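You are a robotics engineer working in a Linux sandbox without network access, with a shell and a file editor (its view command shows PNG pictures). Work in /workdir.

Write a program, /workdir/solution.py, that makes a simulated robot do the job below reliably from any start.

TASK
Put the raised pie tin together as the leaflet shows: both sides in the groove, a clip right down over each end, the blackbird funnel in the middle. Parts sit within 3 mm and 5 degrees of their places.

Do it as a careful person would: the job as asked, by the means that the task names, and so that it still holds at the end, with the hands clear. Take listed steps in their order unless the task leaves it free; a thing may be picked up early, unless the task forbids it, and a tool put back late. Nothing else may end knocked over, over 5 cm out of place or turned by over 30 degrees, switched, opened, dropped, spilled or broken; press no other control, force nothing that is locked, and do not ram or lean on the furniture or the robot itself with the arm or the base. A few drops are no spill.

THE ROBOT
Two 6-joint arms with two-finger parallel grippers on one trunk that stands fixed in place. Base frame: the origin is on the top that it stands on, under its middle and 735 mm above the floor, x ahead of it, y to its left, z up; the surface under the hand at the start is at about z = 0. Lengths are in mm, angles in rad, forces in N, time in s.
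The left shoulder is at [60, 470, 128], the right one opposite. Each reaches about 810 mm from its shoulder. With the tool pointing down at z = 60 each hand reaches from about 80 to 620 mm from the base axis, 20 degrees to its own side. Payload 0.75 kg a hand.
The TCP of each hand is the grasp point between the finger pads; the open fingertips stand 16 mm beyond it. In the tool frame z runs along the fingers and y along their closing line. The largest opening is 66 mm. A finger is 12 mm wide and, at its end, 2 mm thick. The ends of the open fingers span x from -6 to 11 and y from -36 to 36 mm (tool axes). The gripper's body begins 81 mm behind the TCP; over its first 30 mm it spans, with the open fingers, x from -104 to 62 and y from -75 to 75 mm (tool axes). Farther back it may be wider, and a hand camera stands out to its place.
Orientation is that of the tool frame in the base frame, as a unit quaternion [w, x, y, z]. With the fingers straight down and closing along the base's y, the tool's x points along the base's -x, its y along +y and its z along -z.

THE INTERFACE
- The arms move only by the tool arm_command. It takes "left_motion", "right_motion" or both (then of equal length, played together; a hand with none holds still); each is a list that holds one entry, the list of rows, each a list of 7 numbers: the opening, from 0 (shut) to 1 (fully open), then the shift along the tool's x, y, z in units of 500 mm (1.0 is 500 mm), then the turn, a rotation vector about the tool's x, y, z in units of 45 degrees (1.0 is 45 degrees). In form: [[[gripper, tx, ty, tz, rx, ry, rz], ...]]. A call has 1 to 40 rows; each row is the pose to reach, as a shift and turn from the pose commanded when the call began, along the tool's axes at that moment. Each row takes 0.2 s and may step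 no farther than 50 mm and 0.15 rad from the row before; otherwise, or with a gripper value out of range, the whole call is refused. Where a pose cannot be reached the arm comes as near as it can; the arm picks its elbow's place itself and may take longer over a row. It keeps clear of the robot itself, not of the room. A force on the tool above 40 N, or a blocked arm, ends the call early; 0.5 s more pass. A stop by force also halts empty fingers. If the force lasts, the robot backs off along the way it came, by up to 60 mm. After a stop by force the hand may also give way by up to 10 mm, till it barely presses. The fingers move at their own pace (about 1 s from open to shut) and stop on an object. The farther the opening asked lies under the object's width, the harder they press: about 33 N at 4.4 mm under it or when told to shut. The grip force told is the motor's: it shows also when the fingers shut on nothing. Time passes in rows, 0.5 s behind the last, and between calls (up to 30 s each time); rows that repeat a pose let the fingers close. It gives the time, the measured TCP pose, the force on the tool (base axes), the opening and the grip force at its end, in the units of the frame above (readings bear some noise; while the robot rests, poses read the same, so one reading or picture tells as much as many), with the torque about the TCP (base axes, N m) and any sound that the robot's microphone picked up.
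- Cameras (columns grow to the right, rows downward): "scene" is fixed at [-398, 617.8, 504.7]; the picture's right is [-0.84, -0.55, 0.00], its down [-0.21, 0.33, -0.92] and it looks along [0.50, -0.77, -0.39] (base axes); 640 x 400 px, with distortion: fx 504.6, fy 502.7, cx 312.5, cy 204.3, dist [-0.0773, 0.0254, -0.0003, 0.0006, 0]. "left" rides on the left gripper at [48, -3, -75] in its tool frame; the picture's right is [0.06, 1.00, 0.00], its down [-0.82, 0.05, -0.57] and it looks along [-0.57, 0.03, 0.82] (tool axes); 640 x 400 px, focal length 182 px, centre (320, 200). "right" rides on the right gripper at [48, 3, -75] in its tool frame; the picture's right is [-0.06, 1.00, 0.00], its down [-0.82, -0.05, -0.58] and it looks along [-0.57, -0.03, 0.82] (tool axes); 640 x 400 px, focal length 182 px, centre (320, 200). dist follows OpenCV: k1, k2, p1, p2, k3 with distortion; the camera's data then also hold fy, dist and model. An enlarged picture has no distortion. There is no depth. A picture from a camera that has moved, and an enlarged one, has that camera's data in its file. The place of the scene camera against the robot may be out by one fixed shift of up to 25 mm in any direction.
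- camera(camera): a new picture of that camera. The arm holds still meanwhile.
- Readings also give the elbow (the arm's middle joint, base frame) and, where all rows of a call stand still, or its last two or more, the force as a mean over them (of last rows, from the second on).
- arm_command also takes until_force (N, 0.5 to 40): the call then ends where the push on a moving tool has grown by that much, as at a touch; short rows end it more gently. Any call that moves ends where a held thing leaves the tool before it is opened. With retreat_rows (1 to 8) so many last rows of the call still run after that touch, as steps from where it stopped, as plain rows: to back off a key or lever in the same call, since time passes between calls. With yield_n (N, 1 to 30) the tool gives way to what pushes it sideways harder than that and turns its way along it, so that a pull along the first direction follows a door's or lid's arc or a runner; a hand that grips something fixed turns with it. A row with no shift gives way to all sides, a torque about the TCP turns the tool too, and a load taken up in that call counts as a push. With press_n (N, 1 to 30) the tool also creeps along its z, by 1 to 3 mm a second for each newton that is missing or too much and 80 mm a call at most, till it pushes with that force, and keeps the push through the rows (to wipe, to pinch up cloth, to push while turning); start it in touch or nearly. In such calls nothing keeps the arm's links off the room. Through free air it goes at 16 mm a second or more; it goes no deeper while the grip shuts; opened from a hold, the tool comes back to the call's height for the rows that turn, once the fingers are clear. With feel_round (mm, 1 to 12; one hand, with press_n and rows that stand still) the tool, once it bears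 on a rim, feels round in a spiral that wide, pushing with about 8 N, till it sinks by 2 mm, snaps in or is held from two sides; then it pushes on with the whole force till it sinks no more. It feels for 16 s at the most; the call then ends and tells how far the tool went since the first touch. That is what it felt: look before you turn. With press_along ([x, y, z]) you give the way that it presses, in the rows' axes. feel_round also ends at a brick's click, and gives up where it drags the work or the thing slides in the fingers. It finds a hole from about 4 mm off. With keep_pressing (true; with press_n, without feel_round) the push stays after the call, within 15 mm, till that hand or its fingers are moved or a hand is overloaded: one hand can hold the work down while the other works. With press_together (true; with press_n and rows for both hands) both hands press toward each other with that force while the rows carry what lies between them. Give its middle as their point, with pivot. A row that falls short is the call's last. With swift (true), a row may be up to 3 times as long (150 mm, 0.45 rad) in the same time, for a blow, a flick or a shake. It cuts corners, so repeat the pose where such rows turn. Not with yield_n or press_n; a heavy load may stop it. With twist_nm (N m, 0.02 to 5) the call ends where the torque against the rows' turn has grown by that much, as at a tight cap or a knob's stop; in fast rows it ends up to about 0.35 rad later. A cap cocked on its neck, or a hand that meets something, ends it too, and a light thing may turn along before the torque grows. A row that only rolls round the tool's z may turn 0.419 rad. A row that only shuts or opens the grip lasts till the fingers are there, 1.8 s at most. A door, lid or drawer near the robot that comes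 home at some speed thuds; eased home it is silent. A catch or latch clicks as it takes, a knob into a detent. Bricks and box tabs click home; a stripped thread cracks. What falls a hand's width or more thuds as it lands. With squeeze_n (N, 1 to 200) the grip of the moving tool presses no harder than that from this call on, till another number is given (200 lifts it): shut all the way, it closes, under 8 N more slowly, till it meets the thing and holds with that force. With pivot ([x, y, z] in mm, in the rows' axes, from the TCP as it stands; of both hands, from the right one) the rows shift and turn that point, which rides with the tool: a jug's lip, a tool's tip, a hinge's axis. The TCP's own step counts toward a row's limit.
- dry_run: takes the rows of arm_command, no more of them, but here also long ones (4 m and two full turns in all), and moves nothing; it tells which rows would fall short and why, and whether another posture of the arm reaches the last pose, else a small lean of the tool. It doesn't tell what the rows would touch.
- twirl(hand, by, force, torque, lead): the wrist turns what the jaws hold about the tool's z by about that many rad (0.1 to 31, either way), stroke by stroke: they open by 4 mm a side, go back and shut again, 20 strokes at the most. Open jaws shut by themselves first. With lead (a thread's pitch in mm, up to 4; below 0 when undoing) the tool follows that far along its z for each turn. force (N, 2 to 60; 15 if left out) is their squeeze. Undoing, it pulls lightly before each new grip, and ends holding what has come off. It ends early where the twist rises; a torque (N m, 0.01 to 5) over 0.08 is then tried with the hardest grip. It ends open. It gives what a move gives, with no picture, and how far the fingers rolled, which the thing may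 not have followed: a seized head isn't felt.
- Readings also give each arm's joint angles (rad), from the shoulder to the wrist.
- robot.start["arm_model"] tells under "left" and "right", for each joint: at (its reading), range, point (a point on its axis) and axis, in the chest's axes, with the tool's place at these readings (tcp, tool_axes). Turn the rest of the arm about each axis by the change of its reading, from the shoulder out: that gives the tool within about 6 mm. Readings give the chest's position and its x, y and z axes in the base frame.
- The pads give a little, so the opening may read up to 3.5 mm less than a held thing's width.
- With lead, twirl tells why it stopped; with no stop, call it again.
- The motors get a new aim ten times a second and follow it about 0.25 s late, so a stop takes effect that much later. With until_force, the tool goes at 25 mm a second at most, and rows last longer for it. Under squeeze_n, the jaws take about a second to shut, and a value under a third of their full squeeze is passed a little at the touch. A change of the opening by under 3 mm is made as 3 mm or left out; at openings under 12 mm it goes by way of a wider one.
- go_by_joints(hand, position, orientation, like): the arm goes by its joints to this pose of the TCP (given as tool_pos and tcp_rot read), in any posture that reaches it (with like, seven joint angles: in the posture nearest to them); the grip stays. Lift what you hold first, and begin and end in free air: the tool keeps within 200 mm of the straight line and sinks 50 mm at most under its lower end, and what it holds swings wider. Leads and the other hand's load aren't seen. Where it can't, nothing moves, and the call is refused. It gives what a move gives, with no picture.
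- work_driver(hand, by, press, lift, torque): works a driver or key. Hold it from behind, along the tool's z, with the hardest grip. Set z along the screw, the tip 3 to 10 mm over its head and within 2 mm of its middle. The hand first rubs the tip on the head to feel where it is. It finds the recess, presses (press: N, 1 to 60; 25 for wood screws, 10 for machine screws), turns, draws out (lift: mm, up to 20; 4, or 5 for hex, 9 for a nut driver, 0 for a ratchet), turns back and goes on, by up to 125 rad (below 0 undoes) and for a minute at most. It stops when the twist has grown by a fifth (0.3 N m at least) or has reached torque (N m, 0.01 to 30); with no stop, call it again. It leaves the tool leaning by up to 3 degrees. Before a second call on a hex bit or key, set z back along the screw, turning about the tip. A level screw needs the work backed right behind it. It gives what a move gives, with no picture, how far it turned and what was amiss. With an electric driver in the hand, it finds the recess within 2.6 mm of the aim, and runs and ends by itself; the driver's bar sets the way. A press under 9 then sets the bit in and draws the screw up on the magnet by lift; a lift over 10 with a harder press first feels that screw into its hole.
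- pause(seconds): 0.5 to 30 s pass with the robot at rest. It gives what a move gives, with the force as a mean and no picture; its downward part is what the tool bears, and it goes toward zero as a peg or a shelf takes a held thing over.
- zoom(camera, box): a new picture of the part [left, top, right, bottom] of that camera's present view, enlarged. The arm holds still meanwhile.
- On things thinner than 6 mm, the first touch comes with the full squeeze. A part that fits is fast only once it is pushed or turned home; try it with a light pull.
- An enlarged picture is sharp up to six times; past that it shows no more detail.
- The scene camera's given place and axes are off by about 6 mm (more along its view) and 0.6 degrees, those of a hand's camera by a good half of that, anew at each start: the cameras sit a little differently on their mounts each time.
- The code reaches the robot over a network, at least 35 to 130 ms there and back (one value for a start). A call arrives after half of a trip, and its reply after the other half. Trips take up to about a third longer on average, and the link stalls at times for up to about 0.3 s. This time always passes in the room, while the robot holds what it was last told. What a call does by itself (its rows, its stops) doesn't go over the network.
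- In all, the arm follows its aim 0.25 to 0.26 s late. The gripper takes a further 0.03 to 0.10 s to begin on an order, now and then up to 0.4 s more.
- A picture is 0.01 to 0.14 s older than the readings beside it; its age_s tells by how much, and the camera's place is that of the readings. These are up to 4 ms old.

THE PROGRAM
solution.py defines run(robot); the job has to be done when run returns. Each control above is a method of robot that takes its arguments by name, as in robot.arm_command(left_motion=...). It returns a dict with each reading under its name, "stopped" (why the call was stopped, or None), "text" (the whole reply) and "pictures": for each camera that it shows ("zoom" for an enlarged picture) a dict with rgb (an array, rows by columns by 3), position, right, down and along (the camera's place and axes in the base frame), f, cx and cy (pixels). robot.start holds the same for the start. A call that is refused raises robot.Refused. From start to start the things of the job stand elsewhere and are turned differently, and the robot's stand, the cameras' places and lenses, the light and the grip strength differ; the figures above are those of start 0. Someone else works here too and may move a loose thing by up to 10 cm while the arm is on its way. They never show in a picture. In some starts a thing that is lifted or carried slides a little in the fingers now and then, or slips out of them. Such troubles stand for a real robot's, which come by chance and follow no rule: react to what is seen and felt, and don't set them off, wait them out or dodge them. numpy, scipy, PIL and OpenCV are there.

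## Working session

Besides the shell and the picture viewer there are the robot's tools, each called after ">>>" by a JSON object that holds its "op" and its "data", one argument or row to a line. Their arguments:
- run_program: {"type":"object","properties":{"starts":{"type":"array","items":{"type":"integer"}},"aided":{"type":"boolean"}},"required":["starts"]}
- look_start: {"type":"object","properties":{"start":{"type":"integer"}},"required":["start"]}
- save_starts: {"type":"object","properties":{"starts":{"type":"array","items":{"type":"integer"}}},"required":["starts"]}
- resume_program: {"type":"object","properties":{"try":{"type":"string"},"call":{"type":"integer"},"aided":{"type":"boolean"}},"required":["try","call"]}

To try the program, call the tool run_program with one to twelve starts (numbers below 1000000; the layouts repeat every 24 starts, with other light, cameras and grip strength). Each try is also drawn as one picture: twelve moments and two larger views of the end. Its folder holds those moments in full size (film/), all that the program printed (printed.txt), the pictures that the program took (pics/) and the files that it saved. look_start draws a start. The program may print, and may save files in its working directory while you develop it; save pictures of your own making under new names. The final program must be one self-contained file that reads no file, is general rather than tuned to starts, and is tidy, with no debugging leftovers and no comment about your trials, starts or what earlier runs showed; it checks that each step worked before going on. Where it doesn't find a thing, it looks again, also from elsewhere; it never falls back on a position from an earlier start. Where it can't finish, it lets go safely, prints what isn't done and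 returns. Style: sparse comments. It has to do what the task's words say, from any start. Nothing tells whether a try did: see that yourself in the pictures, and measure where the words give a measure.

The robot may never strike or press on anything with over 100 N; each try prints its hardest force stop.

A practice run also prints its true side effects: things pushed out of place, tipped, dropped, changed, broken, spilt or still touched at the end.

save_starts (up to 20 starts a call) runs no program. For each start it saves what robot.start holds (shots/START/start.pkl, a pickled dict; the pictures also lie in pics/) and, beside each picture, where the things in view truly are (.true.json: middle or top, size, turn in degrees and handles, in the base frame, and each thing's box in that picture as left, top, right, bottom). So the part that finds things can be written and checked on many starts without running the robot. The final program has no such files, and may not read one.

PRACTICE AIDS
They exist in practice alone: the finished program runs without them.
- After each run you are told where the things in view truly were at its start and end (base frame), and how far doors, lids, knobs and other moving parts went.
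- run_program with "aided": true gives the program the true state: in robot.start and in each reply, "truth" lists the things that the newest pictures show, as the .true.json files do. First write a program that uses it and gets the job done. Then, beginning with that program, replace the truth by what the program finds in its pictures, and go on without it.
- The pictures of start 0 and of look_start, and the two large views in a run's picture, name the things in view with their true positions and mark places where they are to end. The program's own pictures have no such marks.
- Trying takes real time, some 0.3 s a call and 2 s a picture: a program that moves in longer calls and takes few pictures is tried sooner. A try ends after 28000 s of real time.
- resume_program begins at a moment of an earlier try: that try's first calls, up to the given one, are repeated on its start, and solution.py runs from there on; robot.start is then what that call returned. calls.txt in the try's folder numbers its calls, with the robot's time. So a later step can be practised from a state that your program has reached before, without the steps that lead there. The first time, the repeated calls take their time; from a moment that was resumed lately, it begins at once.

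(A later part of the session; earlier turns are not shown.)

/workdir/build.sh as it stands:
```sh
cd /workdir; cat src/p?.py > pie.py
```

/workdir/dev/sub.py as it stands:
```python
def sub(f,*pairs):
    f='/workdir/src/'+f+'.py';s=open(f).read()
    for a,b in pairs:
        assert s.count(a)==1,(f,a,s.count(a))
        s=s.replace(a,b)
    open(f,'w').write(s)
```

```bash
cd /workdir && cat src/p2.py src/p6.py; cat dev/d31.py; cat dev/d25.py
```

```text
# ---------------------------------------------------------------- shapes

BRIGHT, ON_TABLE, DARK, WARM, RIDGE, STEP = range(6)
EDGE = np.dtype([("point", float, 3), ("tangent", float, 3), ("outward", float, 3),
                 ("faces", float, (2, 3)), ("kind", int), ("outline", bool)])


def creases(corners, spacing):
    """Points along a convex piece's edges, with their direction and the two faces that meet there."""
    hull = ConvexHull(corners)
    for face, neighbours in enumerate(hull.neighbors):
        for k, other in enumerate(neighbours):
            faces = hull.equations[[face, other], :3]
            if other > face and faces[0] @ faces[1] < 0.99999:
                a, b = hull.points[np.delete(hull.simplices[face], k)]
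                count = max(1, round(np.linalg.norm(b - a) / spacing))
                for share in (np.arange(count) + 0.5) / count:
                    yield a + share * (b - a), unit(b - a), faces


def outline(corners, kind, spacing, keep=lambda point: True, outermost=True):
    """Edges that show where they bound a convex piece; the outermost must bound the whole body too."""
    return [(point, tangent, unit(faces.sum(0)), faces, kind, outermost)
            for point, tangent, faces in creases(corners, spacing) if keep(point)]


def line(points, outward, kind, facing=None):
    """A fixed edge; with facing, it shows only from that side."""
    points = np.asarray(points, float)
    outward = np.broadcast_to(outward, points.shape)
    faces = [(Z, -Z)] * len(points) if facing is None else [(n, 0 * n) for n in facing]
    return [(p, t, o, f, kind, False)
            for p, t, o, f in zip(points, unit(np.gradient(points, axis=0)), outward, faces)]


def box(xs, ys, zs):
    return np.array(list(itertools.product(xs, ys, zs)), float)


def circle(count):
    angles = np.arange(count) * 2 * np.pi / count
    return np.stack([np.cos(angles), np.sin(angles), 0 * angles], 1)


def lathe(profile, count=20):
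    return np.vstack([radius * circle(count) + z * Z for z, radius in profile])


class Body:
    """Convex pieces, for clearance and hiding, and the edges that a camera can fit, true to the given error."""

    def __init__(self, pieces, edges=(), spacing=14, least_share=0.65, error=0.12):
        planes = [np.unique(ConvexHull(p).equations.round(4), axis=0) for p in pieces]
        self.planes = np.vstack(planes)
        self.firsts = np.cumsum([0] + [len(p) for p in planes[:-1]])
        self.pieces, self.corners = pieces, np.vstack(pieces)
        points = np.vstack([self.corners] + [[c[0] for c in creases(p, spacing)] for p in pieces])
        self.points = points[np.unique((points / 5).round(), axis=0, return_index=True)[1]]
        self.centre = (self.corners.min(0) + self.corners.max(0)) / 2
        self.radius = np.linalg.norm(self.corners - self.centre, axis=1).max()
        self.edges, self.least_share, self.error = np.array(list(edges), EDGE), least_share, error

    def clearances(self, points):
        heights = points @ self.planes[:, :3].T + self.planes[:, 3]
        return np.maximum.reduceat(heights, self.firsts, axis=1).min(1)

    def clearance(self, points):
        return self.clearances(points[np.linalg.norm(points - self.centre, axis=1) < self.radius + FAR]).min(initial=FAR)

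    def hides(self, eye, points, margin=0.0, beyond=-2.0):
        """Which lines of sight meet the body, up to so far beyond their points."""
        start = self.planes[:, :3] @ eye + self.planes[:, 3] - margin
        closing = (eye - points) @ self.planes[:, :3].T
        crossing = start / np.where(np.abs(closing) < 1e-9, 1e-9, closing)
        enter = np.maximum.reduceat(np.where(closing > -1e-9, crossing, 0), self.firsts, axis=1)
        leave = np.minimum.reduceat(np.where(closing > -1e-9, np.inf, crossing), self.firsts, axis=1)
        end = 1 + beyond / np.linalg.norm(eye - points, axis=1)
        return (np.maximum(enter, 0) < np.minimum(leave, end[:, None])).any(1)


FAR = 50.0


def gap(these, those):
    """The least clearance between two lists of (body, pose), up to FAR."""
    least = FAR
    for (a, A), (b, B) in itertools.product(these, those):
        if np.linalg.norm(apply(A, a.centre) - apply(B, b.centre)) < a.radius + b.radius + least:
            T = inverse(B) @ A
            least = min(least, b.clearance(apply(T, a.points)), a.clearance(apply(inverse(T), b.points)))
    return least


ARC_CENTRE, WALL_RADIUS, PLATE_RADIUS = 42.67, 90.6, 109.1
GROOVE_FLOOR, ISLAND_TOP, RING_TOP = 4.0, 11.0, 17.0
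SIDE_HEIGHT, FLANGE_END, CLIP_PLACE = 75.0, 102.0, 90.0
SLOT_DEPTH, CLIP_HEIGHT, BLADE_TOP = 50.0, 68.0, 66.0
BLADES = [pose((x, 0, BLADE_TOP - SLOT_DEPTH)) for x in (30, -30)]


def arc(radius, z, count, share=1.0):
    """One of the two curves of the tin's oval, and its outward directions."""
    angles = np.arccos(ARC_CENTRE / radius) * share * np.linspace(-1, 1, count)
    outward = np.stack([np.sin(angles), np.cos(angles), 0 * angles], 1)
    return radius * outward + [0, -ARC_CENTRE, z], outward


def oval(radius, heights, count=11):
    half = np.vstack([arc(radius, z, count)[0] for z in heights])
    return np.vstack([half, half * [-1, -1, 1]])


def make_base():
    points, outward = arc(PLATE_RADIUS, 3.7, 70, 0.98)
    edges = [e for flip in ([1, 1, 1], [-1, -1, 1]) for e in line(points * flip, outward * flip, ON_TABLE)]
    return Body([oval(PLATE_RADIUS, (0, GROOVE_FLOOR)), oval(96.5, (1, ISLAND_TOP)),
                 lathe([(1, 20.3), (RING_TOP, 20.3)], 10)], edges, least_share=0.8)


def make_side():
    inner, outer = (arc(WALL_RADIUS + d, 0, 11, s)[0] for d, s in ((-1.1, 1), (1.1, 0.975)))
    sections = [np.vstack([inner[k:k + 2], outer[k:k + 2]]) for k in range(10)]
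    edges = line(arc(WALL_RADIUS, SIDE_HEIGHT - 0.2, 56, 0.94)[0], Z, RIDGE)
    heights = np.arange(5, 72, 6)
    for s in (-1, 1):
        sections += [box((79 * s, FLANGE_END * s), (0, 2.4), (0,)), box((99 * s, FLANGE_END * s), (0, 4.8), (0,))]
        edges += outline(np.vstack([sections[-1], sections[-1] + SIDE_HEIGHT * Z]), STEP, 6, lambda p: 3 < p[2] < 72)
        for offset, z, kind in ((0.8, 1.2, STEP), (0.6, 2.5, RIDGE)):
            foot, outward = arc(WALL_RADIUS + offset * s, z, 18, 0.92)
            edges += line(foot, -Z, kind, facing=s * outward - 0.2 * Z)
        along = s * np.arange(83, 99, 2.5)
        edges += line([(x, 1.0, SIDE_HEIGHT - 0.2) for x in along], Z, RIDGE)
        for y, normal in ((0, -Y), (2.4, Y)):
            edges += line([(x, y, 0) for x in along[::2]], -Z, STEP, facing=[normal - 0.2 * Z] * 4)
        edges += line([(s * 79, 0, z) for z in heights], X, STEP, facing=[-Y] * len(heights))
    return Body([np.vstack([p, p + SIDE_HEIGHT * Z]) for p in sections], edges, least_share=0.55, error=0.3)


def make_fallen_side():
    """A side that lies on its back shows its bright inner face."""
    edges = []
    for s, z in ((-1, 0), (1, SIDE_HEIGHT)):
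        rim, outward = arc(WALL_RADIUS, z, 24, 0.95)
        edges += line(rim, s * Z, BRIGHT, facing=-outward)
        edges += line([(s * FLANGE_END, 0, z) for z in range(5, 72, 6)], s * X, BRIGHT, facing=[-Y] * 12)
        for end in (-1, 1):
            edges += line([(end * x, 0, z) for x in (84, 91, 98)], s * Z, BRIGHT, facing=[-Y] * 3)
    return Body(SIDE.pieces, edges, least_share=0.55, error=0.6)


def make_funnel():
    trunk = lathe([(0, 16.2), (30, 16.5), (45, 16), (56, 13.5), (70, 9.8)])
    head = lathe([(69, 9.8), (77, 10), (83, 9.7), (89, 7.5), (91.5, 3)], 12)
    edges = outline(trunk, DARK, 4, lambda p: 15 < p[2] < 69) + outline(head, DARK, 3, lambda p: 70 < p[2] < 89)
    edges += outline(trunk, STEP, 4, lambda p: 1 < p[2] < 11)
    for z, outward, kind in ((0, -Z, STEP), (12, Z, BRIGHT)):
        edges += line(16.2 * circle(32) + z * Z, outward, kind, facing=circle(32) - 0.03 * Z)
    beak = [apply(pose(root, turn(lean * DEG * X)), lathe([(0, 3.1), (length, 0.4)], 12))
            for root, lean, length in (((0, -0.2, 91.9), 7.5, 10.8), ((0, 5, 90.4), -37, 11.9))]
    eye = lathe([(-0.8, 0.7), (0, 1.8), (0.8, 0.7)], 8)[:, [2, 0, 1]]
    for piece in beak + [eye + [x, 1.1, 82] for x in (-10, 10)]:
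        edges += outline(piece, WARM, 1.4, outermost=False)
    return Body([trunk, head, *beak], edges, least_share=0.52, error=0.25)


def make_clip():
    def prism(section):
        return np.array([(x, y, z) for x in (-4.5, 4.5) for y, z in section], float)

    half = [(5.4, SLOT_DEPTH), (8, 56.5), (8, 63), (6, 66.5), (2.5, CLIP_HEIGHT)]
    pieces = [prism([(s * y, z) for y, z in half for s in (-1, 1)])]
    prong = [(5, 0), (6.9, 0), (5.4, SLOT_DEPTH), (2.8, SLOT_DEPTH), (2.8, 6)]
    pieces += [prism([(s * y, z) for y, z in prong]) for s in (-1, 1)]
    return Body(pieces, [e for p in pieces for e in outline(p, WARM, 2.5)], spacing=8, error=0.3)


def make_holder():
    plate = box((-55, 55), (-25, 25), (0, 10))
    blades = [box((x - 8, x + 8), (-2.4, 2.4), (1, BLADE_TOP)) for x in (-30, 30)]
    return Body([plate, *blades], outline(plate, WARM, 4))


def make_finger(s):
    """The finger on side s of the tool's y, with its pad at y = 0."""
    sections = [((-1.5, 8), 2, 16), ((-6, 11), 7, 0), ((-14, 21), 31, -42), ((-16, 24), 36, -81)]
    return Body([np.vstack([box(xs, (0, s * thickness), (z,)) for xs, thickness, z in sections])], spacing=9)


def make_fingertips():
    """The outline of the fully open fingers as their own camera sees it."""
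    edges = []
    for s in (-1, 1):
        for a, b, outward in FINGER_LINES:
            edges += line(np.linspace(a, b, 8) * [1, s, 1], np.multiply(outward, [1, s, 1]), DARK)
    return Body([box((-1, 1), (-1, 1), (-200, -199))], edges)


FINGER_LINES = [((7, 33.05, 16), (-0.5, 33.05, 16), (0, -1, 1)),
                ((-2, 33.3, 14), (-5.5, 33.6, -4), (-1, -1, 0)),
                ((9.2, 35.5, 14), (16.8, 47, -19), (1, 0, 0))]

BASE, SIDE, FUNNEL, CLIP, HOLDER = make_base(), make_side(), make_funnel(), make_clip(), make_holder()
FALLEN_SIDE, FALLEN_CLIP = make_fallen_side(), Body(CLIP.pieces, CLIP.edges, spacing=8, least_share=0.5, error=0.3)
FALLEN_FUNNEL = Body(FUNNEL.pieces, FUNNEL.edges[FUNNEL.edges["kind"] != WARM], least_share=0.52, error=0.4)
FALLEN = {SIDE: FALLEN_SIDE, FUNNEL: FALLEN_FUNNEL, CLIP: FALLEN_CLIP}
# How a fallen part can lie: flat on the table, or else propped up on something.
LYING = {FALLEN_SIDE: [pose((0, -37.5, 49), turn(-90 * DEG * X))],
         FALLEN_FUNNEL: [pose((-46, 0, z), rot_y(angle * DEG)) for z, angle in ((17.5, 92), (27, 102), (16, 76), (14, 60), (11, 44))],
         FALLEN_CLIP: [pose((-34 * s, 0, floor + z), rot_y(s * 90 * DEG) @ rot_z(roll * DEG))
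                       for floor in (0, 10) for z, roll in ((4.5, 0), (7.5, 90)) for s in (1, -1)]}
LEAFLET = Body([np.vstack([box((-210, 210), (-97, 97), (0,)), box((-210, 210), (36, 46), (265,))])], spacing=30)
FINGERS, FINGERTIPS = {s: make_finger(s) for s in (-1, 1)}, make_fingertips()
PALM = Body([box((-38, 38), (-75, 75), (-111, -81)), box((-106, -30), (-25, 25), (-152, -102)),
             box((-34, 34), (-34, 34), (-228, -111))], spacing=20)
LENS = Body([box((34, 62), (-16, 16), (-95, -66))])
LIMBS = [Body([box((-32, 32), (-36, 36), (-20, 310))], spacing=35),
         Body([box((-16, 16), (-36, 36), (-20, 316)), box((-16, 90), (-36, 36), (275, 320))], spacing=35)]
POLE = Body([lathe([(0, 48), (95, 48)], 10), lathe([(90, 36), (135, 30)], 8),
             np.vstack([lathe([(100, 24)], 8), lathe([(700, 24)], 8) - 170 * X])], spacing=30)
PEDESTAL = Body([lathe([(0, 108), (16, 108)], 8), lathe([(0, 76), (160, 70)], 8),
                 box((-190, -60), (-55, 55), (0, 75))], spacing=30)
KEEP_OUT = Body([lathe([(0, 132), (82, 132)], 16), lathe([(0, 78), (155, 78)], 10)], spacing=30)


# ---------------------------------------------------------------- scene

class Scene:
    """What the robot knows of the things on the table, and how pictures add to it."""

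    def __init__(self, robot):
        self.robot, self.graph, self.rng = robot, Graph(), np.random.default_rng(0)
        self.hands = [Hand(robot, name, self.graph) for name in ("left", "right")]
        self.hands[0].other, self.hands[1].other = self.hands[::-1]
        self.things = [Thing(name, body, self.graph) for name, body in (
            ("base", BASE), ("clip holder", HOLDER), ("side", SIDE), ("side", SIDE), ("leaflet", LEAFLET),
            ("funnel", FUNNEL), ("clip", CLIP), ("clip", CLIP))]
        self.base, self.holder, _, _, self.leaflet, self.funnel, *self.clips = self.things
        self.room, self.leeway, self.beak_known = np.array([[-200, -600, 0], [590, 600, 1000.0]]), 4, False

    def solids(self, *without):
        return [(t.body, t.pose()) for t in self.things if t.known() and t not in without] + [(POLE, np.eye(4))]

    def shoot(self, hand, points=None):
        """A picture from a hand, enlarged around the given points."""
        if points is not None:
            corner, size = framing(apply(inverse(hand.tool() @ hand.mount.pose()), points))
            if size[0] < 0.8 * FRAME[0]:
                reply = self.robot.zoom(camera=hand.name, box=[int(v) for v in (*corner, *(corner + size))])
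                return Picture(hand, reply["pictures"]["zoom"])
        picture = Picture(hand, self.robot.camera(camera=hand.name)["pictures"][hand.name])
        if hand.width > FULL_OPENING - 1:
            self.record(picture, picture.chain[:-1], self.match(picture, FINGERTIPS, picture.chain[:-1], []))
        return picture

    def match(self, picture, body, chain, blockers):
        T, covariance = self.graph.predict(picture.chain, chain)
        return Match(picture, body, T, covariance + np.diag(spread(0.3, 0.1) ** 2), blockers, self.rng)

    def match_thing(self, picture, thing):
        to_camera = inverse(picture.pose())
        blockers = picture.robot() + [(body, to_camera @ T) for body, T in self.solids(thing)]
        return self.match(picture, thing.body, picture.chain_to(thing), blockers)

    def record(self, picture, chain, match):
        if match.good:
            self.graph.sightings.append((picture.chain, chain, match))
            self.graph.solve()
        return match.good

    def sight(self, picture, thing, earlier=()):
        """Whether the picture shows the thing at or near its pose; None if it can't tell.
        If it isn't quite there, the earlier pictures of the same state are fitted again."""
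        match = self.match_thing(picture, thing)
        if not match.in_view:
            return None
        if found := self.follow_up(picture, thing, match):
            shifted, guess = found
            thing.loosen(*guess)
            self.record(picture, picture.chain_to(thing), shifted)
            for old in earlier:
                self.record(old, old.chain_to(thing), self.match_thing(old, thing))
            return True
        if match.surprise < 4.5 and self.record(picture, picture.chain_to(thing), match):
            return True
        return False if len(match.edges) >= 30 and match.share < 0.45 else None

    def follow_up(self, picture, thing, match):
        """A clearly better match, with its guess, if the thing has shifted or slid."""
        guesses, options = [(5, 5)] if match.share < 0.8 or match.surprise > 4.5 else [], []
        if guesses and thing.body is SIDE and thing.parent is not self.base:
            guesses += [(3, 3, 0, slide) for slide in (-28, -20, -13, -7, 7, 13, 20, 28)]
        if thing.parent and match.share < 0.55:
            guesses += [(12, 12)] + [(5, 5, drop) for drop in (12, 24, 36, 48) if isinstance(thing.parent, Hand)]
        for guess in guesses:
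            before = thing.link
            thing.loosen(*guess)
            shifted = self.match_thing(picture, thing)
            thing.link = before
            self.graph.drop_last()
            convincing = shifted.good and (shifted.count >= 55 or shifted.count >= 28 and shifted.share > 0.72)
            better = shifted.share > match.share + 0.18 and shifted.count > match.count
            if convincing and (better or match.surprise > 4.5 and shifted.share > match.share - 0.02):
                options.append((shifted, guess))
        return max(options, key=lambda option: option[0].count * option[0].share ** 3, default=None)

    def face_beak(self, picture):
        """Finds which way the funnel is turned, from a close picture of its beak."""
        score, T = likely_poses(BEAK, [picture], around(self.funnel, 25), 0.5, 1)[0]
        self.beak_known = score > 0.45
        if self.beak_known:
            self.funnel.put(None, T, 3, 5)
            self.sight(picture, self.funnel)

    def confirm(self, thing, pictures, best_share=0.0):
        """Fits a newly found thing in all pictures; keeps that only if most show it, and one that well."""
        before, waiting, shares = len(self.graph.sightings), list(pictures), []
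        while waiting:
            matches = [(self.match_thing(p, thing), p) for p in waiting]
            waiting = [p for match, p in matches if match.in_view]
            match, picture = max(matches, key=lambda pair: pair[0].good * pair[0].count * pair[0].share ** 4)
            if not self.record(picture, thing.chain(), match):
                break
            waiting.remove(picture)
            shares.append(match.share)
        if max(shares, default=0) > best_share and len(shares) >= len(waiting) / 2:
            return True
        del self.graph.sightings[before:]
        self.graph.solve()
        return False

    def candidates(self, thing, pictures, region):
        """Likely (body, poses) of a thing, best first; one that was lost may look worse, or have fallen over."""
        lost, found = thing.last is not None and len(pictures) > 2, []
        if thing.kind is CLIP and thing.last is not None and thing.last[2, 2] > 0.9 and thing.last[2, 3] < 5:
            found.append((np.inf, CLIP, [thing.last]))
        for body in (thing.kind, FALLEN.get(thing.kind)) if lost else [thing.body]:
            for score, T in likely_poses(LOOKS[body], pictures, region) if body in LOOKS else []:
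                if body in (BASE, HOLDER, FALLEN_SIDE) and thing.last is not None and (inverse(thing.last) @ T)[0, 0] < 0:
                    T = T @ pose(R=rot_z(np.pi))
                if score > LEAST_SCORE[body] * (0.5 if lost and body is not FUNNEL else 1):
                    found.append((score / LEAST_SCORE[body], body, [T @ P for P in LYING.get(body, [np.eye(4)])]))
        return [option[1:] for option in sorted(found, key=lambda option: -option[0])]

    def support(self, thing, T, pictures):
        """How well the pictures bear out a pose of a thing that has none."""
        thing.put(None, T, 6, 7)
        matches = [self.match_thing(picture, thing) for picture in pictures]
        self.graph.drop_last()
        thing.link = None
        return sum(match.count * match.share ** 2 for match in matches)

    def locate(self, thing, pictures, region=WORKSPACE):
        """Searches the pictures for a thing on the table; if it isn't found, its pose stays."""
        before, thing.link = (thing.body, thing.level, thing.link), None
        taken = self.solids() + [hand.bodies()[-1] for hand in self.hands]

        def room(T):
            return np.min([other.clearances(apply(inverse(B) @ T, thing.body.points)) for other, B in taken], 0)

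        for thing.body, poses in self.candidates(thing, pictures, region):
            thing.level, fallen = False, thing.body in LYING
            if poses := [T for T in poses if (room(T) < (-1.5 if fallen else 6)).mean() < 0.25]:
                T = max(poses, key=lambda T: self.support(thing, T, pictures)) if fallen else poses[0]
                thing.level = not fallen and thing.kind is not CLIP and (thing.last is None or room(T).min() > 2)
                thing.put(None, T, *((12, 8) if thing.body is BASE else (6, 7) if fallen else (4, 5)))
                if thing.body in (LEAFLET, FUNNEL) or self.confirm(thing, pictures):
                    self.beak_known &= thing is not self.funnel
                    return
        thing.body, thing.level, thing.link = before

    def review(self, picture):
        """Checks all things against a whole picture, and looks nearby for any that has left its place."""
        for thing in self.things:
            if thing.known() and len(thing.body.edges) and (thing.body is not FUNNEL or self.beak_known):
                if self.sight(picture, thing) is False and thing.parent is None:
                    thing.last = thing.pose()
                    self.locate(thing, [picture], around(thing, 120))
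"""d31.py RUN...: which grasps of the lying thing are feasible, and what limits them"""
from d25 import *
def why(a):
    J,S,P,lost,mid,of=after(a);t=lost[0];(J.find_clip if t.kind is CLIP else S.locate)(t,P);H=HANDLING[t.body];o=[a+f' lowest {corners(t)[:,2].min():.1f}']
    T=t.pose();T=raised(T,max(0,-corners(t)[:,2].min()))
    for h in S.hands:
        sp=Space(S,h,[t],bare=True)
        for g,c in H.grasps:
            if (T@g)[2,2]>-.3: continue
            take=H.taking(h,T,g)
            if take: o.append(f'{h.name[0]}{np.arccos(-g[2,2])/DEG:.0f}:'+'/'.join(f'{sp.clearance(q,w):.0f}' for q,w in zip(take,(66,H.approach,H.approach))))
    t.put(None,T,1,1);t0=time.time();sp=list(itertools.islice(resting_places(S,t,[]),400));o.append(f'\n   up {sum(tilt(p[0])<.1 for _,p in sp)} lying {sum(tilt(p[0])>.1 for _,p in sp)} {time.time()-t0:.0f}s')
    try: _,h,g,(p,poses)=J.plan([t],[]);o.append(f'   plan {h.name} lean {np.arccos(-g[2,2])/DEG:.0f} to {poses[0][:3,3]} tilt {tilt(poses[0])/DEG:.0f}')
    except Trouble as x: o.append(f'   {x}')
    return ' '.join(o)
if __name__=='__main__':
    with Pool(2) as p: print(*p.map(why,sys.argv[1:],1),sep='\n')
"""d25.py RUN[:call] ...: searches the survey after a drop"""
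from off import *
import pie,glob
from d4 import Replay
from multiprocessing import Pool
np.set_printoptions(precision=1,suppress=True,linewidth=170)
def after(a):
    run,*k=a.split(':');d=glob.glob(f'/workdir/runs/{run}')[0];L=pickle.load(open(d+'/log.pkl','rb'))
    k0=int(k[0]) if k else [int(l.split()[0]) for l in open(d+'/trace.txt') if 'TROUBLE' in l and('drop' in l or 'slipped' in l)][-1]
    R=Replay(L);J=Job(R);S=J.scene
    def pics(a,b):
        P=[]
        for n,k,r in L[a:b]:
            if n=='camera' and len(P)<8: R.r=r;h=S.hands[k['camera']=='right'];h.renew();P.append(S.shoot(h));P[-1].rgb=r['pictures'][h.name]['rgb'];P[-1].truth=r['truth']
            elif n!='zoom' and n!='camera' and len(P)<8: S.hands[0].read_both(r)
        return P
    P=pics(1,24)
    for t in S.things[:6]: S.locate(t,P)
    for c in S.clips: J.find_clip(c,P)
    S.room[:,1]=min(-600,room_edge(P,-1)),max(600,room_edge(P,1))
    P=pics(k0,k0+25);T=list({(e['name'],round(e['centre'][0]/9),round(e['centre'][1]/9)):e for p in P for e in p.truth}.values())
    mid=lambda t:apply(t.pose(),{'side':(0,24.5,37.5),'funnel':(0,0,46),'clip':(0,0,34)}[t.name])
    of=lambda t:[e for e in T if t.name in e['name'] and 'holder' not in e['name']]
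    moved=[t for t in S.things if t.known() and t.name in('side','funnel','clip') and min([np.linalg.norm(mid(t)-e['centre']) for e in of(t)]+[99])>14]
    for t in moved: t.lose()
    for t in moved:
        for poses in J.free_places(t.kind):
            t.put(S.base,poses[0],1,1)
            if min([np.linalg.norm(mid(t)-e['centre'])+e['tilt'] for e in of(t)]+[99])<12: J.seated[t]=poses[0];break
            t.link=t.parent=None
    return J,S,P,[t for t in moved if t.link is None],mid,of
def one(a):
    J,S,P,lost,mid,of=after(a);o=[]
    for t in lost:
        t0=time.time()
        for b in(t.kind,FALLEN[t.kind]):
            if b in LOOKS: o.append(f'   scores {[(round(float(s),2),*X[:2,3].round().astype(int).tolist()) for s,X in likely_poses(LOOKS[b],P,WORKSPACE,count=3)]}')
        n=len(S.graph.sightings);(J.find_clip if t.kind is CLIP else S.locate)(t,P)
        if t.link is None: o.append(f'{a} {t.name} NOT FOUND {time.time()-t0:.0f}s {[(e["centre"],e["tilt"]) for e in of(t) if e["tilt"]>9]}');continue
        c=mid(t);e=min(of(t),key=lambda e:np.linalg.norm(c-e['centre']))
        o.append(f"{a} {t.name} {'lying' if t.body in LYING else 'upright'} {[f'{m.count}/{len(m.edges)}' for _,_,m in S.graph.sightings[n:]]} err {c-e['centre']} tilt {tilt(t.pose())/DEG:.0f}/{e['tilt']} axis {t.pose()[:3,2]} xz {t.pose()[2,0]:.1f} {time.time()-t0:.0f}s")
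        if t.body in LYING:
            t0=time.time()
            try: _,h,g,(p,poses)=J.plan([t],[]);o.append(f'   plan {h.name} lean {np.arccos(-g[2,2])/DEG:.0f} to {poses[0][:3,3]} tilt {tilt(poses[0])/DEG:.0f} {time.time()-t0:.0f}s')
            except Trouble as x: o.append(f'   {x} {time.time()-t0:.0f}s')
    return '\n'.join(o)
if __name__=='__main__':
    with Pool(2) as p: print(*p.map(one,sys.argv[1:],1),sep='\n')
```

```bash
cd /workdir && cat src/p1.py src/p3.py
```

```text
"""Assembles the raised pie tin in the leaflet's order: funnel, two sides, two clips.

The hand cameras fit edge models of the parts. The same fits calibrate the soft arms.
Lengths are in mm, angles in rad, poses are 4 x 4 matrices, twists are (shift, turn).
"""
import itertools

import cv2
import numpy as np
from scipy.linalg import block_diag
from scipy.ndimage import gaussian_filter1d
from scipy.spatial import ConvexHull
from scipy.spatial.transform import Rotation

DEG = np.pi / 180
X, Y, Z = np.eye(3)
DOWN = np.diag([-1.0, 1.0, -1.0])


class Trouble(Exception):
    """A step didn't work."""


# ---------------------------------------------------------------- geometry

def unit(v):
    return v / (np.linalg.norm(v, axis=-1, keepdims=True) + 1e-12)


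def turn(vector):
    return cv2.Rodrigues(np.asarray(vector, float))[0]


def turn_vector(R):
    sine = np.array([R[2, 1] - R[1, 2], R[0, 2] - R[2, 0], R[1, 0] - R[0, 1]]) / 2
    cosine = (np.trace(R) - 1) / 2
    if cosine < -0.99:
        return cv2.Rodrigues(np.ascontiguousarray(R))[0].ravel()
    return unit(sine) * np.arctan2(np.linalg.norm(sine), cosine)


def rot_y(angle):
    c, s = np.cos(angle), np.sin(angle)
    return np.array([[c, 0, s], [0, 1, 0], [-s, 0, c]])


def rot_z(angle):
    c, s = np.cos(angle), np.sin(angle)
    return np.array([[c, -s, 0], [s, c, 0], [0, 0, 1]])


def pose(position=(0, 0, 0), R=None):
    T = np.eye(4)
    T[:3, 3] = position
    if R is not None:
        T[:3, :3] = R
    return T


def inverse(T):
    return pose(-T[:3, 3] @ T[:3, :3], T[:3, :3].T)


def apply(T, points):
    return np.asarray(points, float) @ T[:3, :3].T + T[:3, 3]


def from_twist(twist):
    return pose(twist[:3], turn(twist[3:]))


def to_twist(T):
    return np.concatenate([T[:3, 3], turn_vector(T[:3, :3])])


def adjoint(T):
    (x, y, z), R = T[:3, 3], T[:3, :3]
    A = np.zeros((6, 6))
    A[:3, :3] = A[3:, 3:] = R
    A[:3, 3:] = np.array([[0, -z, y], [z, 0, -x], [-y, x, 0]]) @ R
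    return A


def distance(A, B):
    return np.linalg.norm(A[:3, 3] - B[:3, 3])


def tilt(T):
    return np.arccos(np.clip(T[2, 2], -1, 1))


def heading(T):
    return np.arctan2(T[1, 0] - T[0, 1], T[0, 0] + T[1, 1])


def spread(shift, turning):
    return np.concatenate([np.broadcast_to(shift, 3), np.broadcast_to(turning, 3) * DEG]).astype(float)


def between(A, B, share):
    return A @ from_twist(share * to_twist(inverse(A) @ B))


# ---------------------------------------------------------------- arms

UPPER_ARM, FOREARM, HAND = np.hypot(300, 60), 300.0, 199.75
BEND = np.arctan2(60, 300)
LOWEST = np.array([-2.9, -1.2, 0.40, -2.9, 0.30, -2.95])
HIGHEST = np.array([2.9, 1.18, 2.95, 2.9, 2.13, 2.95])
SLACK = np.array([0.7, 1.0, 1.2, 2.0, 2.0, 2.5]) / 1000
FULL_OPENING = 66.0


class Arm:
    """Kinematics and motion of one arm, in the joint angles that its motors read."""

    def __init__(self, robot, name):
        self.robot, self.name, self.other = robot, name, None
        self.side = 1 if name == "left" else -1
        self.shoulder = np.array([60, 470 * self.side, 128.0])
        self.opening = FULL_OPENING
        self.friction = np.array([[0, 0, -2, 0, -9, 0], [5, 8, 5, 2, 2.5, 4]]).T / 1000
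        self.doubt = np.tile(np.diag([0.004, 0.002]) ** 2, (6, 1, 1))
        self.read(robot.start)
        self.aim = self.forward(self.q + self.lead(self.q, 0))

    def frames(self, q):
        upper = rot_z(q[0])
        fore = upper @ rot_y(q[1] + q[2])
        cuff = fore @ rot_z(q[3])
        R = cuff @ rot_y(q[4]) @ rot_z(q[5])
        elbow = self.shoulder + UPPER_ARM * (upper @ rot_y(q[1] + BEND))[:, 2]
        wrist = elbow + FOREARM * fore[:, 2]
        axes = np.array([Z, upper[:, 1], upper[:, 1], fore[:, 2], cuff[:, 1], R[:, 2]])
        origins = np.array([self.shoulder, self.shoulder, elbow, wrist, wrist, wrist])
        return axes, origins, pose(wrist + HAND * R[:, 2], R)

    def forward(self, q):
        return self.frames(q)[2]

    def backward(self, T):
        wrist = T[:3, 3] - HAND * T[:3, 2] - self.shoulder
        reach = np.linalg.norm(wrist)
        slope = np.arctan2(np.hypot(*wrist[:2]), wrist[2])
        excess = UPPER_ARM ** 2 - FOREARM ** 2
        upper = slope - np.arccos(min(1, (reach ** 2 + excess) / (2 * UPPER_ARM * reach))) - BEND
        fore = slope + np.arccos(np.clip((reach ** 2 - excess) / (2 * FOREARM * reach), -1, 1))
        azimuth = np.arctan2(wrist[1], wrist[0])
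        M = (rot_z(azimuth) @ rot_y(fore)).T @ T[:3, :3]
        return np.array([azimuth, upper, fore - upper, np.arctan2(M[1, 2], M[0, 2]),
                         np.arccos(np.clip(M[2, 2], -1, 1)), np.arctan2(M[2, 1], -M[2, 0])])

    def gravity(self, q):
        """The joints' load from the arm's own weight, in rough units."""
        axes, origins, T = self.frames(q)
        palm = origins[3] + 100 * T[:3, 2]
        load = np.zeros(6)
        for mass, point, joints in ((0.7, origins[2], 2), (0.7, origins[3], 3), (0.6, palm, 6),
                                    (0.3, palm - 50 * T[:3, 0], 6)):
            lever = point - origins[:joints]
            load[:joints] += mass * (lever[:, 0] * axes[:joints, 1] - lever[:, 1] * axes[:joints, 0])
        return load / 1000

    def band(self, q):
        return np.array([1, 0.33 + 1.1 * self.gravity(q)[1], 1, 1, 1, 1])

    def lead(self, q, heading):
        """How far the command is ahead of joints that have last moved that way."""
        sag = np.array([0, -0.02 * self.gravity(q)[1], 0, 0, 0, 0])
        return sag + self.friction[:, 0] + self.friction[:, 1] * self.band(q) * heading

    def learn(self, heading, travel):
        """Kalman update of each joint's offset and friction from where it came to rest."""
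        self.doubt[:, 0, 0] += 0.0004 ** 2 + (0.004 * min(travel, 1)) ** 2
        surprise = self.backward(self.aim) - self.q - self.lead(self.q, heading)
        for j in np.flatnonzero(heading):
            H = np.array([1, self.band(self.q)[j] * heading[j]])
            gain = self.doubt[j] @ H / (H @ self.doubt[j] @ H + 0.002 ** 2)
            self.friction[j] += gain * np.clip(surprise[j], -0.012, 0.012)
            self.doubt[j] -= np.outer(gain, H @ self.doubt[j])
        self.friction[:, 1] = np.maximum(self.friction[:, 1], 0.001)

    def read(self, reply):
        R = Rotation.from_quat(np.roll(reply[self.name + "_tcp_rot"], -1)).as_matrix()
        self.q = self.backward(pose(reply[self.name + "_tool_pos"], R))
        self.width = reply[self.name + "_grip_width"]
        self.force = np.array(reply[self.name + "_contact_force"])

    def read_both(self, reply):
        """An arm at rest creeps on toward its command, so the other one is read too."""
        self.read(reply)
        self.other.read(reply)

    def send(self, aims, **options):
        """Plays commanded poses; returns why the robot cut them short, or None."""
        while aims:
            twists = [to_twist(inverse(self.aim) @ T) for T in aims[:40]]
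            rows = [[self.opening / FULL_OPENING, *(t[:3] / 500), *(t[3:] / (45 * DEG))]
                    for t in itertools.takewhile(lambda t: np.linalg.norm(t[3:]) < 2.8, twists)]
            motion = {self.name + "_motion": [np.array(rows).tolist()]}
            reply = self.robot.arm_command(**motion, **options)
            self.aim, aims = aims[len(rows) - 1], aims[len(rows):]
            self.read_both(reply)
            reason = reply["stopped"] or ("out of reach" if "out of reach" in reply["text"] else None)
            if reason:
                self.rest()
                return reason
        return None

    def rest(self, bend=0.0):
        """Commands the pose that the arm has, its elbow bent by so much more:
        that takes the load off it and makes the command known."""
        reply = self.robot.pause(seconds=0.5)
        self.read_both(reply)
        self.aim = self.forward(self.q + self.lead(self.q, 0) + bend * np.array([0, -0.5, 1, 0, -0.5, 0]))
        orientation = np.roll(Rotation.from_matrix(self.aim[:3, :3]).as_quat(), 1)
        try:
            self.read_both(self.robot.go_by_joints(hand=self.name, position=self.aim[:3, 3].tolist(),
                                                   orientation=orientation.tolist(),
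                                                   like=list(reply[self.name + "_joint angles"])))
        except self.robot.Refused:
            self.doubt[:, 0, 0] += 0.008 ** 2

    def timed(self, path, pace):
        """Spaces rows along a joint path, easing in and out."""
        path = np.array([self.q, *path])
        poses = [self.forward(q) for q in path]
        legs = [max(distance(A, B) / 28, np.abs(b - a).max() / 0.1, np.abs(b - a).sum() / 0.2,
                    np.linalg.norm(turn_vector(A[:3, :3].T @ B[:3, :3])) / 0.1, 1e-9)
                for a, b, A, B in zip(path, path[1:], poses, poses[1:])]
        along = np.concatenate([[0], np.cumsum(legs)]) / pace
        for count in itertools.count(2):
            k = np.arange(count)
            speed = np.minimum(1, np.minimum((k + 1) / 3, (count - k - 0.5) / 4))
            if speed.sum() >= along[-1]:
                break
        marks = np.cumsum(speed) / speed.sum() * along[-1]
        return np.stack([np.interp(marks, along, joint) for joint in path.T], 1)

    def follow(self, path, pace=1.0, free=True, **options):
        """Moves along a joint path, leading each joint by its friction and sag."""
        start = anchor = self.q
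        strain = self.backward(self.aim) - start - self.lead(start, 0)
        resting = np.clip(strain / (self.friction[:, 1] * self.band(start)), -2, 2)
        heading, aims = np.zeros(6), []
        for q in self.timed(path, pace):
            moving = np.abs(q - anchor) > SLACK
            heading = np.where(moving, np.sign(q - anchor), heading)
            anchor = np.where(moving, q, anchor)
            goal = np.where(heading == 0, start, q)
            aims.append(self.forward(goal + self.lead(q, np.where(heading == 0, resting, heading))))
        reason = self.send(aims + [aims[-1]] * 2, **options)
        if free and not reason:
            self.learn(heading, np.linalg.norm(self.q - start))
        return reason

    def nudge(self, shift):
        """Adds a small shift to the command, and whatever each joint lacks to overcome its friction."""
        step, command = self.backward(pose(shift) @ self.forward(self.q)) - self.q, self.backward(self.aim)
        heading = np.sign(step) * (np.abs(step) > SLACK)
        lacking = np.maximum(heading * (self.q + self.lead(self.q, 0.8 * heading) - command), 0)
        aim = self.forward(command + step + heading * lacking)
        return self.send([between(self.aim, aim, 0.5), aim, aim])

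    def grip(self, opening):
        self.opening = opening
        self.send([self.aim] * 4)


# ---------------------------------------------------------------- estimation

class Unknown:
    """Numbers that the graph estimates; their prior is zero."""

    def __init__(self, graph, sigma):
        self.value, self.sigma = np.zeros(len(sigma)), np.asarray(sigma, float)
        self.index = graph.add(self)


class Link(Unknown):
    """An uncertain pose in a chain of poses; it gives along and about the pivot's axes."""

    def __init__(self, graph, prior, sigma, pivot=None):
        super().__init__(graph, sigma)
        self.pivot = prior if pivot is None else pivot
        self.rest = inverse(self.pivot) @ prior

    def pose(self):
        return self.pivot @ from_twist(self.value) @ self.rest

    def extend(self, T):
        T = T @ self.pivot @ from_twist(self.value)
        return T @ self.rest, adjoint(T)


class Stance:
    """The start of a chain: a hand at given joint readings."""

    def __init__(self, hand, q):
        self.hand, self.q, self.load, self.index = hand, q, hand.gravity(q), hand.errors.index

    def extend(self, _):
        axes, origins, T = self.hand.frames(self.q + self.hand.error(self.load))
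        twists = np.hstack([np.cross(origins, axes), axes]).T
        return T, np.hstack([twists, twists * self.load])


def chain_pose(chain):
    T = np.eye(4)
    for element in chain:
        T = element.extend(T)[0]
    return T


class Graph:
    """Least squares over the arms' errors and the things' poses, from all sightings."""

    def __init__(self):
        self.unknowns, self.sightings, self.covariance = [], [], np.zeros((0, 0))

    def add(self, unknown):
        first = len(self.covariance)
        self.covariance = block_diag(self.covariance, np.diag(unknown.sigma ** 2))
        self.unknowns.append(unknown)
        return slice(first, len(self.covariance))

    def drop_last(self):
        first = self.unknowns.pop().index.start
        self.covariance = self.covariance[:first, :first]

    def relative(self, origin, target):
        """The pose of one chain's end from the other's, and its derivative in the target's frame."""
        ends, J = [], np.zeros((6, len(self.covariance)))
        for chain, sign in ((origin, -1), (target, 1)):
            T = np.eye(4)
            for element in chain:
                T, columns = element.extend(T)
                J[:, element.index] += sign * columns
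            ends.append(T)
        return inverse(ends[0]) @ ends[1], adjoint(inverse(ends[1])) @ J

    def predict(self, origin, target):
        T, J = self.relative(origin, target)
        return T, J @ self.covariance @ J.T

    def solve(self, rounds=2):
        sigma = np.concatenate([u.sigma for u in self.unknowns])
        for _ in range(rounds):
            rows, misses = [np.diag(1 / sigma)], [np.concatenate([u.value for u in self.unknowns]) / sigma]
            for camera, target, match in self.sightings:
                T, J = self.relative(camera, target)
                miss = match.weights @ to_twist(inverse(match.T) @ T) + match.miss
                trust = 1 if match.fresh else (1 + (miss @ miss / 25) ** 2) ** -0.25
                rows.append(trust * match.weights @ J)
                misses.append(trust * miss)
            A = np.vstack(rows) * sigma
            self.covariance = np.linalg.inv(A.T @ A) * np.outer(sigma, sigma)
            step = -self.covariance @ (np.concatenate(misses) @ A / sigma)
            for u in self.unknowns:
                u.value = u.value + step[u.index]
            for _, _, match in self.sightings:
                match.fresh = False


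def camera_pose(data):
    left, _, right = np.linalg.svd(np.stack([data["right"], data["down"], data["along"]], 1))
    return pose(data["position"], left @ right)


class Hand(Arm):
    """An arm with its calibration: true poses instead of read ones."""

    def __init__(self, robot, name, graph):
        super().__init__(robot, name)
        self.graph, self.held, self.tint = graph, None, np.array([75.0, 100.0, 130.0])
        self.errors = Unknown(graph, [0.015, 0.02, 0.02, 0.05, 0.05, 0.05, 1e-3, 0.02, 0.025, 0.08, 0.08, 0.05])
        self.given_mount = inverse(self.forward(self.q)) @ camera_pose(robot.start["pictures"][name])
        self.mount = Link(graph, self.given_mount, spread((2.4, 2.4, 4.5), 0.4))
        self.renew()

    def renew(self):
        """Allows for a new small error, as after a long move or a change of load."""
        self.drift, self.drift_q = Link(self.graph, np.eye(4), spread(0.3, 0.08)), self.q

    def follow(self, path, pace=1.0, free=True, **options):
        reason = super().follow(path, pace, free, **options)
        if np.linalg.norm(self.q - self.drift_q) > 0.6:
            self.renew()
        return reason

    def error(self, load):
        return self.errors.value[:6] + self.errors.value[6:] * load

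    def chain(self):
        return [Stance(self, self.q), self.drift]

    def tool(self, q=None):
        q = self.q if q is None else q
        return self.forward(q + self.error(self.gravity(q))) @ self.drift.pose()

    def joints(self, T):
        """The readings at which the tool truly has this pose, or None."""
        true = self.backward(T @ inverse(self.drift.pose()))
        q = true - self.error(self.gravity(true - self.error(self.gravity(true))))
        return q if (q > LOWEST).all() and (q < HIGHEST).all() and true[2] > BEND + 0.05 else None

    def bodies(self, q=None, opening=None):
        """The two fingers, palm, camera, forearm, upper arm and pedestal."""
        q = self.q if q is None else q
        opening = self.width if opening is None else opening
        origins, T = self.frames(q)[1], self.tool(q)
        parts = [(FINGERS[s], T @ pose(s * opening / 2 * Y)) for s in (-1, 1)] + [(PALM, T), (LENS, T)]
        for limb, origin, pitch in zip(LIMBS, origins[2:0:-1], (q[1] + q[2], q[1])):
            parts.append((limb, pose(origin, rot_z(q[0]) @ rot_y(pitch))))
        return parts + [(PEDESTAL, pose(self.shoulder * [1, 1, 0]))]


class Thing:
    """A thing on the table (no parent), on another thing or in a hand."""

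    def __init__(self, name, body, graph):
        self.name, self.kind, self.body, self.graph, self.level = name, body, body, graph, True
        self.parent = self.link = self.last = None

    def put(self, parent, T, shift, turning):
        """Gives it a new pose on its parent, uncertain by so many mm and degrees."""
        pivot, sigma = pose(apply(T, self.body.centre)), spread(shift, turning)
        if parent is None and self.level:
            sigma[2:5] = spread(0.02, 0.01)[2:5]
        elif isinstance(parent, Hand):
            pivot, sigma = np.eye(4), sigma * [1, 0.5, 1, 0.6, 1.6, 0.6]
            if self.kind is CLIP:  # the pads keep its flats square
                sigma[[1, 3, 5]] = spread(0.3, 0.5)[[1, 3, 5]]
        self.parent, self.link = parent, Link(self.graph, T, sigma, pivot)

    def loosen(self, shift, turning, drop=0.0, slide=0.0):
        """Makes its pose uncertain anew, so many mm lower and so many degrees along a side's curve."""
        R = rot_z(slide * DEG)
        move = pose(ARC_CENTRE * (R @ Y - Y) - drop * self.pose()[2, :3], R)
        self.put(self.parent, self.link.pose() @ move, shift, turning)

    def lose(self):
        self.last, self.parent, self.link = self.pose() if self.known() else self.last, None, None

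    def chain(self):
        return (self.parent.chain() if self.parent else []) + [self.link]

    def known(self):
        return self.link is not None and (not isinstance(self.parent, Thing) or self.parent.known())

    def pose(self):
        return chain_pose(self.chain())


def frame(parent):
    return parent.pose() if parent else np.eye(4)
```

```bash
cd /workdir/dev && python - <<'EOF'
from sub import sub
sub('p7',("widths=(15, 36), bite=(3, 0, 6)),","widths=(15, 36), bite=(3, 0, 9), margin=1),"))
EOF
cd .. && sh build.sh && cd dev && time python d31.py 026_201 026_203 031_429 031_431:159 2>&1 | cut -c1-600
```

```text
multiprocessing.pool.RemoteTraceback: 
"""
Traceback (most recent call last):
  File "/workdir/dev/d31.py", line 4, in why
    J,S,P,lost,mid,of=after(a);t=lost[0];(J.find_clip if t.kind is CLIP else S.locate)(t,P);H=HANDLING[t.body];o=[a+f' lowest {corners(t)[:,2].min():.1f}']
                      ~~~~~^^^
  File "/workdir/dev/d25.py", line 8, in after
    run,*k=a.split(':');d=glob.glob(f'/workdir/runs/{run}')[0];L=pickle.load(open(d+'/log.pkl','rb'))
                          ~~~~~~~~~~~~~~~~~~~~~~~~~~~~~~~~~^^^
IndexError: list index out of range
"""

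The above exception was the direct cause of the following exception:

Traceback (most recent call last):
  File "/workdir/dev/d31.py", line 17, in <module>
    with Pool(2) as p: print(*p.map(why,sys.argv[1:],1),sep='\n')
                              ~~~~~^^^^^^^^^^^^^^^^^^^^
IndexError: list index out of range
real	0m1.300s
user	0m0.798s
sys	0m0.184s
```

```bash
cd /workdir && ls runs | tr '\n' ' ' | cut -c1-3000; cat dev/devrun.py dev/sum.sh dev/tr.sh dev/tr2.sh dev/exp_drop.py; nproc
```

```text
002_start1 004_start17 005_start17 006_start17 007_start17 007_start2 007_start9 008_start2 009_start2 009_start5 010_start2 011_start0 011_start22 011_start8 012_start24 012_start25 012_start26 012_start27 012_start28 012_start29 012_start30 012_start31 012_start32 012_start33 012_start34 012_start35 013_start36 013_start37 013_start38 013_start39 013_start40 013_start41 013_start42 013_start43 013_start44 013_start45 013_start46 013_start47 014_start2 015_start16 015_start2 015_start9 016_start2 017_start0 017_start1 017_start3 017_start4 017_start5 017_start6 018_start2 019_start10 019_start11 019_start12 019_start13 019_start14 019_start15 019_start17 019_start18 019_start20 019_start23 019_start7 019_start8 020_start13 020_start17 020_start20 021_start12 021_start14 021_start15 021_start18 021_start23 021_start49 021_start5 021_start50 021_start52 021_start57 021_start58 021_start69 022_start14 022_start49 022_start5 022_start50 022_start51 022_start52 022_start54 022_start59 022_start64 022_start67 022_start69 022_start70 023_start71 023_start72 023_start73 023_start74 023_start75 023_start76 023_start77 023_start78 023_start79 023_start80 023_start81 023_start82 024_start83 024_start84 024_start85 024_start86 024_start87 024_start88 024_start89 024_start90 024_start91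 024_start92 024_start93 024_start94 025_start200 026_start201 026_start202 026_start203 026_start204 026_start205 026_start206 026_start207 026_start208 026_start209 026_start210 026_start211 027_start300 027_start301 027_start302 027_start303 027_start304 027_start305 027_start306 027_start307 027_start308 027_start309 027_start310 027_start311 028_start211 028_start212 028_start213 028_start214 028_start215 028_start216 028_start217 028_start218 028_start219 028_start303 028_start308 029_start303 029_start400 029_start401 029_start402 029_start403 029_start404 029_start405 029_start406 029_start407 029_start408 029_start409 029_start410 030_start404 030_start411 030_start412 030_start413 030_start414 030_start415 030_start416 030_start417 030_start418 030_start419 030_start420 030_start421 031_start422 031_start423 031_start424 031_start425 031_start426 031_start427 031_start428 031_start429 031_start430 031_start431 031_start432 031_start433 r014_start2 rp 
"""solution.py for development: logs calls, draws every match."""
import sys,os,traceback,time; os.environ['OPENBLAS_NUM_THREADS']='1'; sys.path[:0]=['/workdir','/workdir/dev']
import pie,numpy as np,cv2
from wrap import Log
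from off import draw
np.set_printoptions(precision=1,suppress=True,linewidth=170)
def run(robot,main=None):
    r=Log(robot);os.makedirs('fits',exist_ok=True);f=open('trace.txt','w');t0=time.time()
    notes=[]
    def rep(*w): print(f'{r.n:3}',*w,*notes[-6:],file=f,flush=True);notes.clear()
    pie.report=rep
    mt=pie.Scene.match_thing;fits=[]
    names={id(v):k for k,v in vars(pie).items() if isinstance(v,pie.Body)};names.update({id(v):f'FINGERS[{k}]' for k,v in pie.FINGERS.items()});names.update({id(v):f'LIMBS[{k}]' for k,v in enumerate(pie.LIMBS)})
    def match_thing(s,p,t):
        m=mt(s,p,t)
        if m.in_view and r.n>16:
            T,C=s.graph.predict(p.chain,t.chain());I=pie.inverse(p.pose())
            bl=[(names[id(b)],B) for b,B in p.robot()+[(b,I@B) for b,B in s.solids(t)]]
            fits.append((r.n,t.name,m.T,m.edges['point'],m.agreeing,m.good,m.surprise,(names[id(t.body)],T,C,bl,p.hand.tint)))
            if t.name!='base' or m.share<.85: notes.append(f'{t.name[:2]}{m.count}/{len(m.edges)}s{m.surprise:.0f}')
        return m
    pie.Scene.match_thing=match_thing
    lk=pie.Job.look
    def look(job,hand,things,*a):
        seen=lk(job,hand,things,*a);tr=r.log[-1][2].get('truth')
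        if tr:
            def err(t):
                T=t.pose();c=pie.apply(T,{'base':(0,0,8.5),'funnel':(0,0,46),'clip':(0,0,34),'side':(0,24.5,37.5)}.get(t.name,(0,0,33)))
                k=[e for e in tr if t.name in e['name'] and ('holder' in e['name'])==('holder' in t.name)]
                if not k: return None
                e=min(k,key=lambda e:np.linalg.norm(c-e['centre']));return np.r_[c-e['centre'],(pie.heading(T)/pie.DEG-e['yaw']+90)%180-90],e['tilt']
            es=[(t.name,err(t)) for t in things[:2]]
            print('    err',*(f'{n}{e[0]}t{e[1]}' for n,e in es if e is not None),file=f,flush=True)
        return seen
    pie.Job.look=look
    try: (main or pie.run)(r)
    except Exception: traceback.print_exc(file=f);print(traceback.format_exc().splitlines()[-1])
    finally:
        pie.Scene.match_thing=mt;pie.Job.look=lk
        r.save();import pickle;pickle.dump(fits,open('fits.pkl','wb'));os.rmdir('fits');rep('real',round(time.time()-t0),'cpu',round(time.process_time()),{k:(len(v),round(sum(v))) for k,v in r.t.items()})
#!/bin/sh
# sum.sh RUN: troubles, re-seats and true offsets
cd /workdir/dev; python ev.py $1; for d in ../runs/$1*; do n=$(grep -c "raised" $d/trace.txt); p=$(grep -c "gripped" $d/trace.txt); t=$(grep -h "TROUBLE\|Error" $d/trace.txt | sed 's/TROUBLE //' | tr '\n' ';'); [ "$p" != 5 -o -n "$t" ] && echo "${d##*start}: picks $p reseats $n $t"; done; true
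#!/bin/sh
# tr.sh RUN from to
awk -v a=${2:-0} -v b=${3:-9999} '$1+0>=a && $1+0<=b && $1 ~ /^[0-9]+$/' /workdir/runs/$1*/trace.txt | grep -v -e ' sigma' | sed 's/   */ /g; s/look //; s/True/T/g; s/False/F/g; s/ [a-z]*\( holder\)\?:None//g; s/clip holder/holder/' | awk '$2=="settle"{print $1,$2,$3;next}{print}' | cut -c1-160
#!/bin/sh
# tr2.sh RUN from to: trace with errors
sed 's/   */ /g; s/ [a-z]*\( holder\)\?:None//g; s/clip holder/holder/; s/look //' /workdir/runs/$1*/trace.txt | awk -v a=$2 -v b=$3 '$1=="err"{if(p)print;next}{p=($1+0>=a && $1+0<=b)}p' | grep -v -e sigma | cut -c1-140
"""Opens the grip during one carry, to practise the recovery. PLAN: start -> (kind, nth carry of it, share of the way[, tilt])"""
import os,re,sys,json;sys.path[:0]=['/workdir/dev']
import devrun,pie,numpy as np
PLAN={int(k):v for k,v in json.load(open('/workdir/dev/plan.json')).items()}
def run(robot):
    m=re.search(r'start(\d+)',os.getcwd())
    if int(m.group(1)) not in PLAN: return devrun.run(robot)
    kind,nth,share,*tip=PLAN[int(m.group(1))];state={'n':0}
    tr=pie.Job.travel
    def travel(job,hand,T):
        if hand.held and hand.held.name==kind:
            state['n']+=1
            if state['n']==nth:
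                if share<0: job.misses=3;raise pie.Trouble('exp: put it down')
                job.park(hand.other);path=pie.Space(job.scene,hand).carry(hand.joints(T));k=int(np.clip(share*len(path),1,len(path)-2))
                hand.follow(path[:k],.7)
                if tip:
                    for a in(tip[0],38,33):
                        P=hand.held.pose();c=pie.pose((0,24,50));P=P@c@pie.pose(R=pie.turn(-a*pie.DEG*pie.X))@pie.inverse(c)
                        P=pie.raised(P,8-pie.apply(P,pie.SIDE.corners)[:,2].min());way=pie.straight(hand,hand.tool(),P@pie.inverse(hand.held.link.pose()),5)
                        if way: break
                    pie.report('exp: tip',a,bool(way))
                    if way: hand.follow(way,.5)
                    hand.grip(40);hand.follow(pie.straight(hand,hand.tool(),pie.raised(hand.tool(),40),10),.5)
                else:
                    hand.opening=hand.width+8;pie.report('exp: drop at',hand.held.pose()[:3,3].round());hand.follow(path[k:k+2],.7)
                hand.grip(0)
                raise pie.Trouble('exp: dropped')
        return tr(job,hand,T)
    pie.Job.travel=travel
    try: devrun.run(robot)
    finally: pie.Job.travel=tr
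2
```

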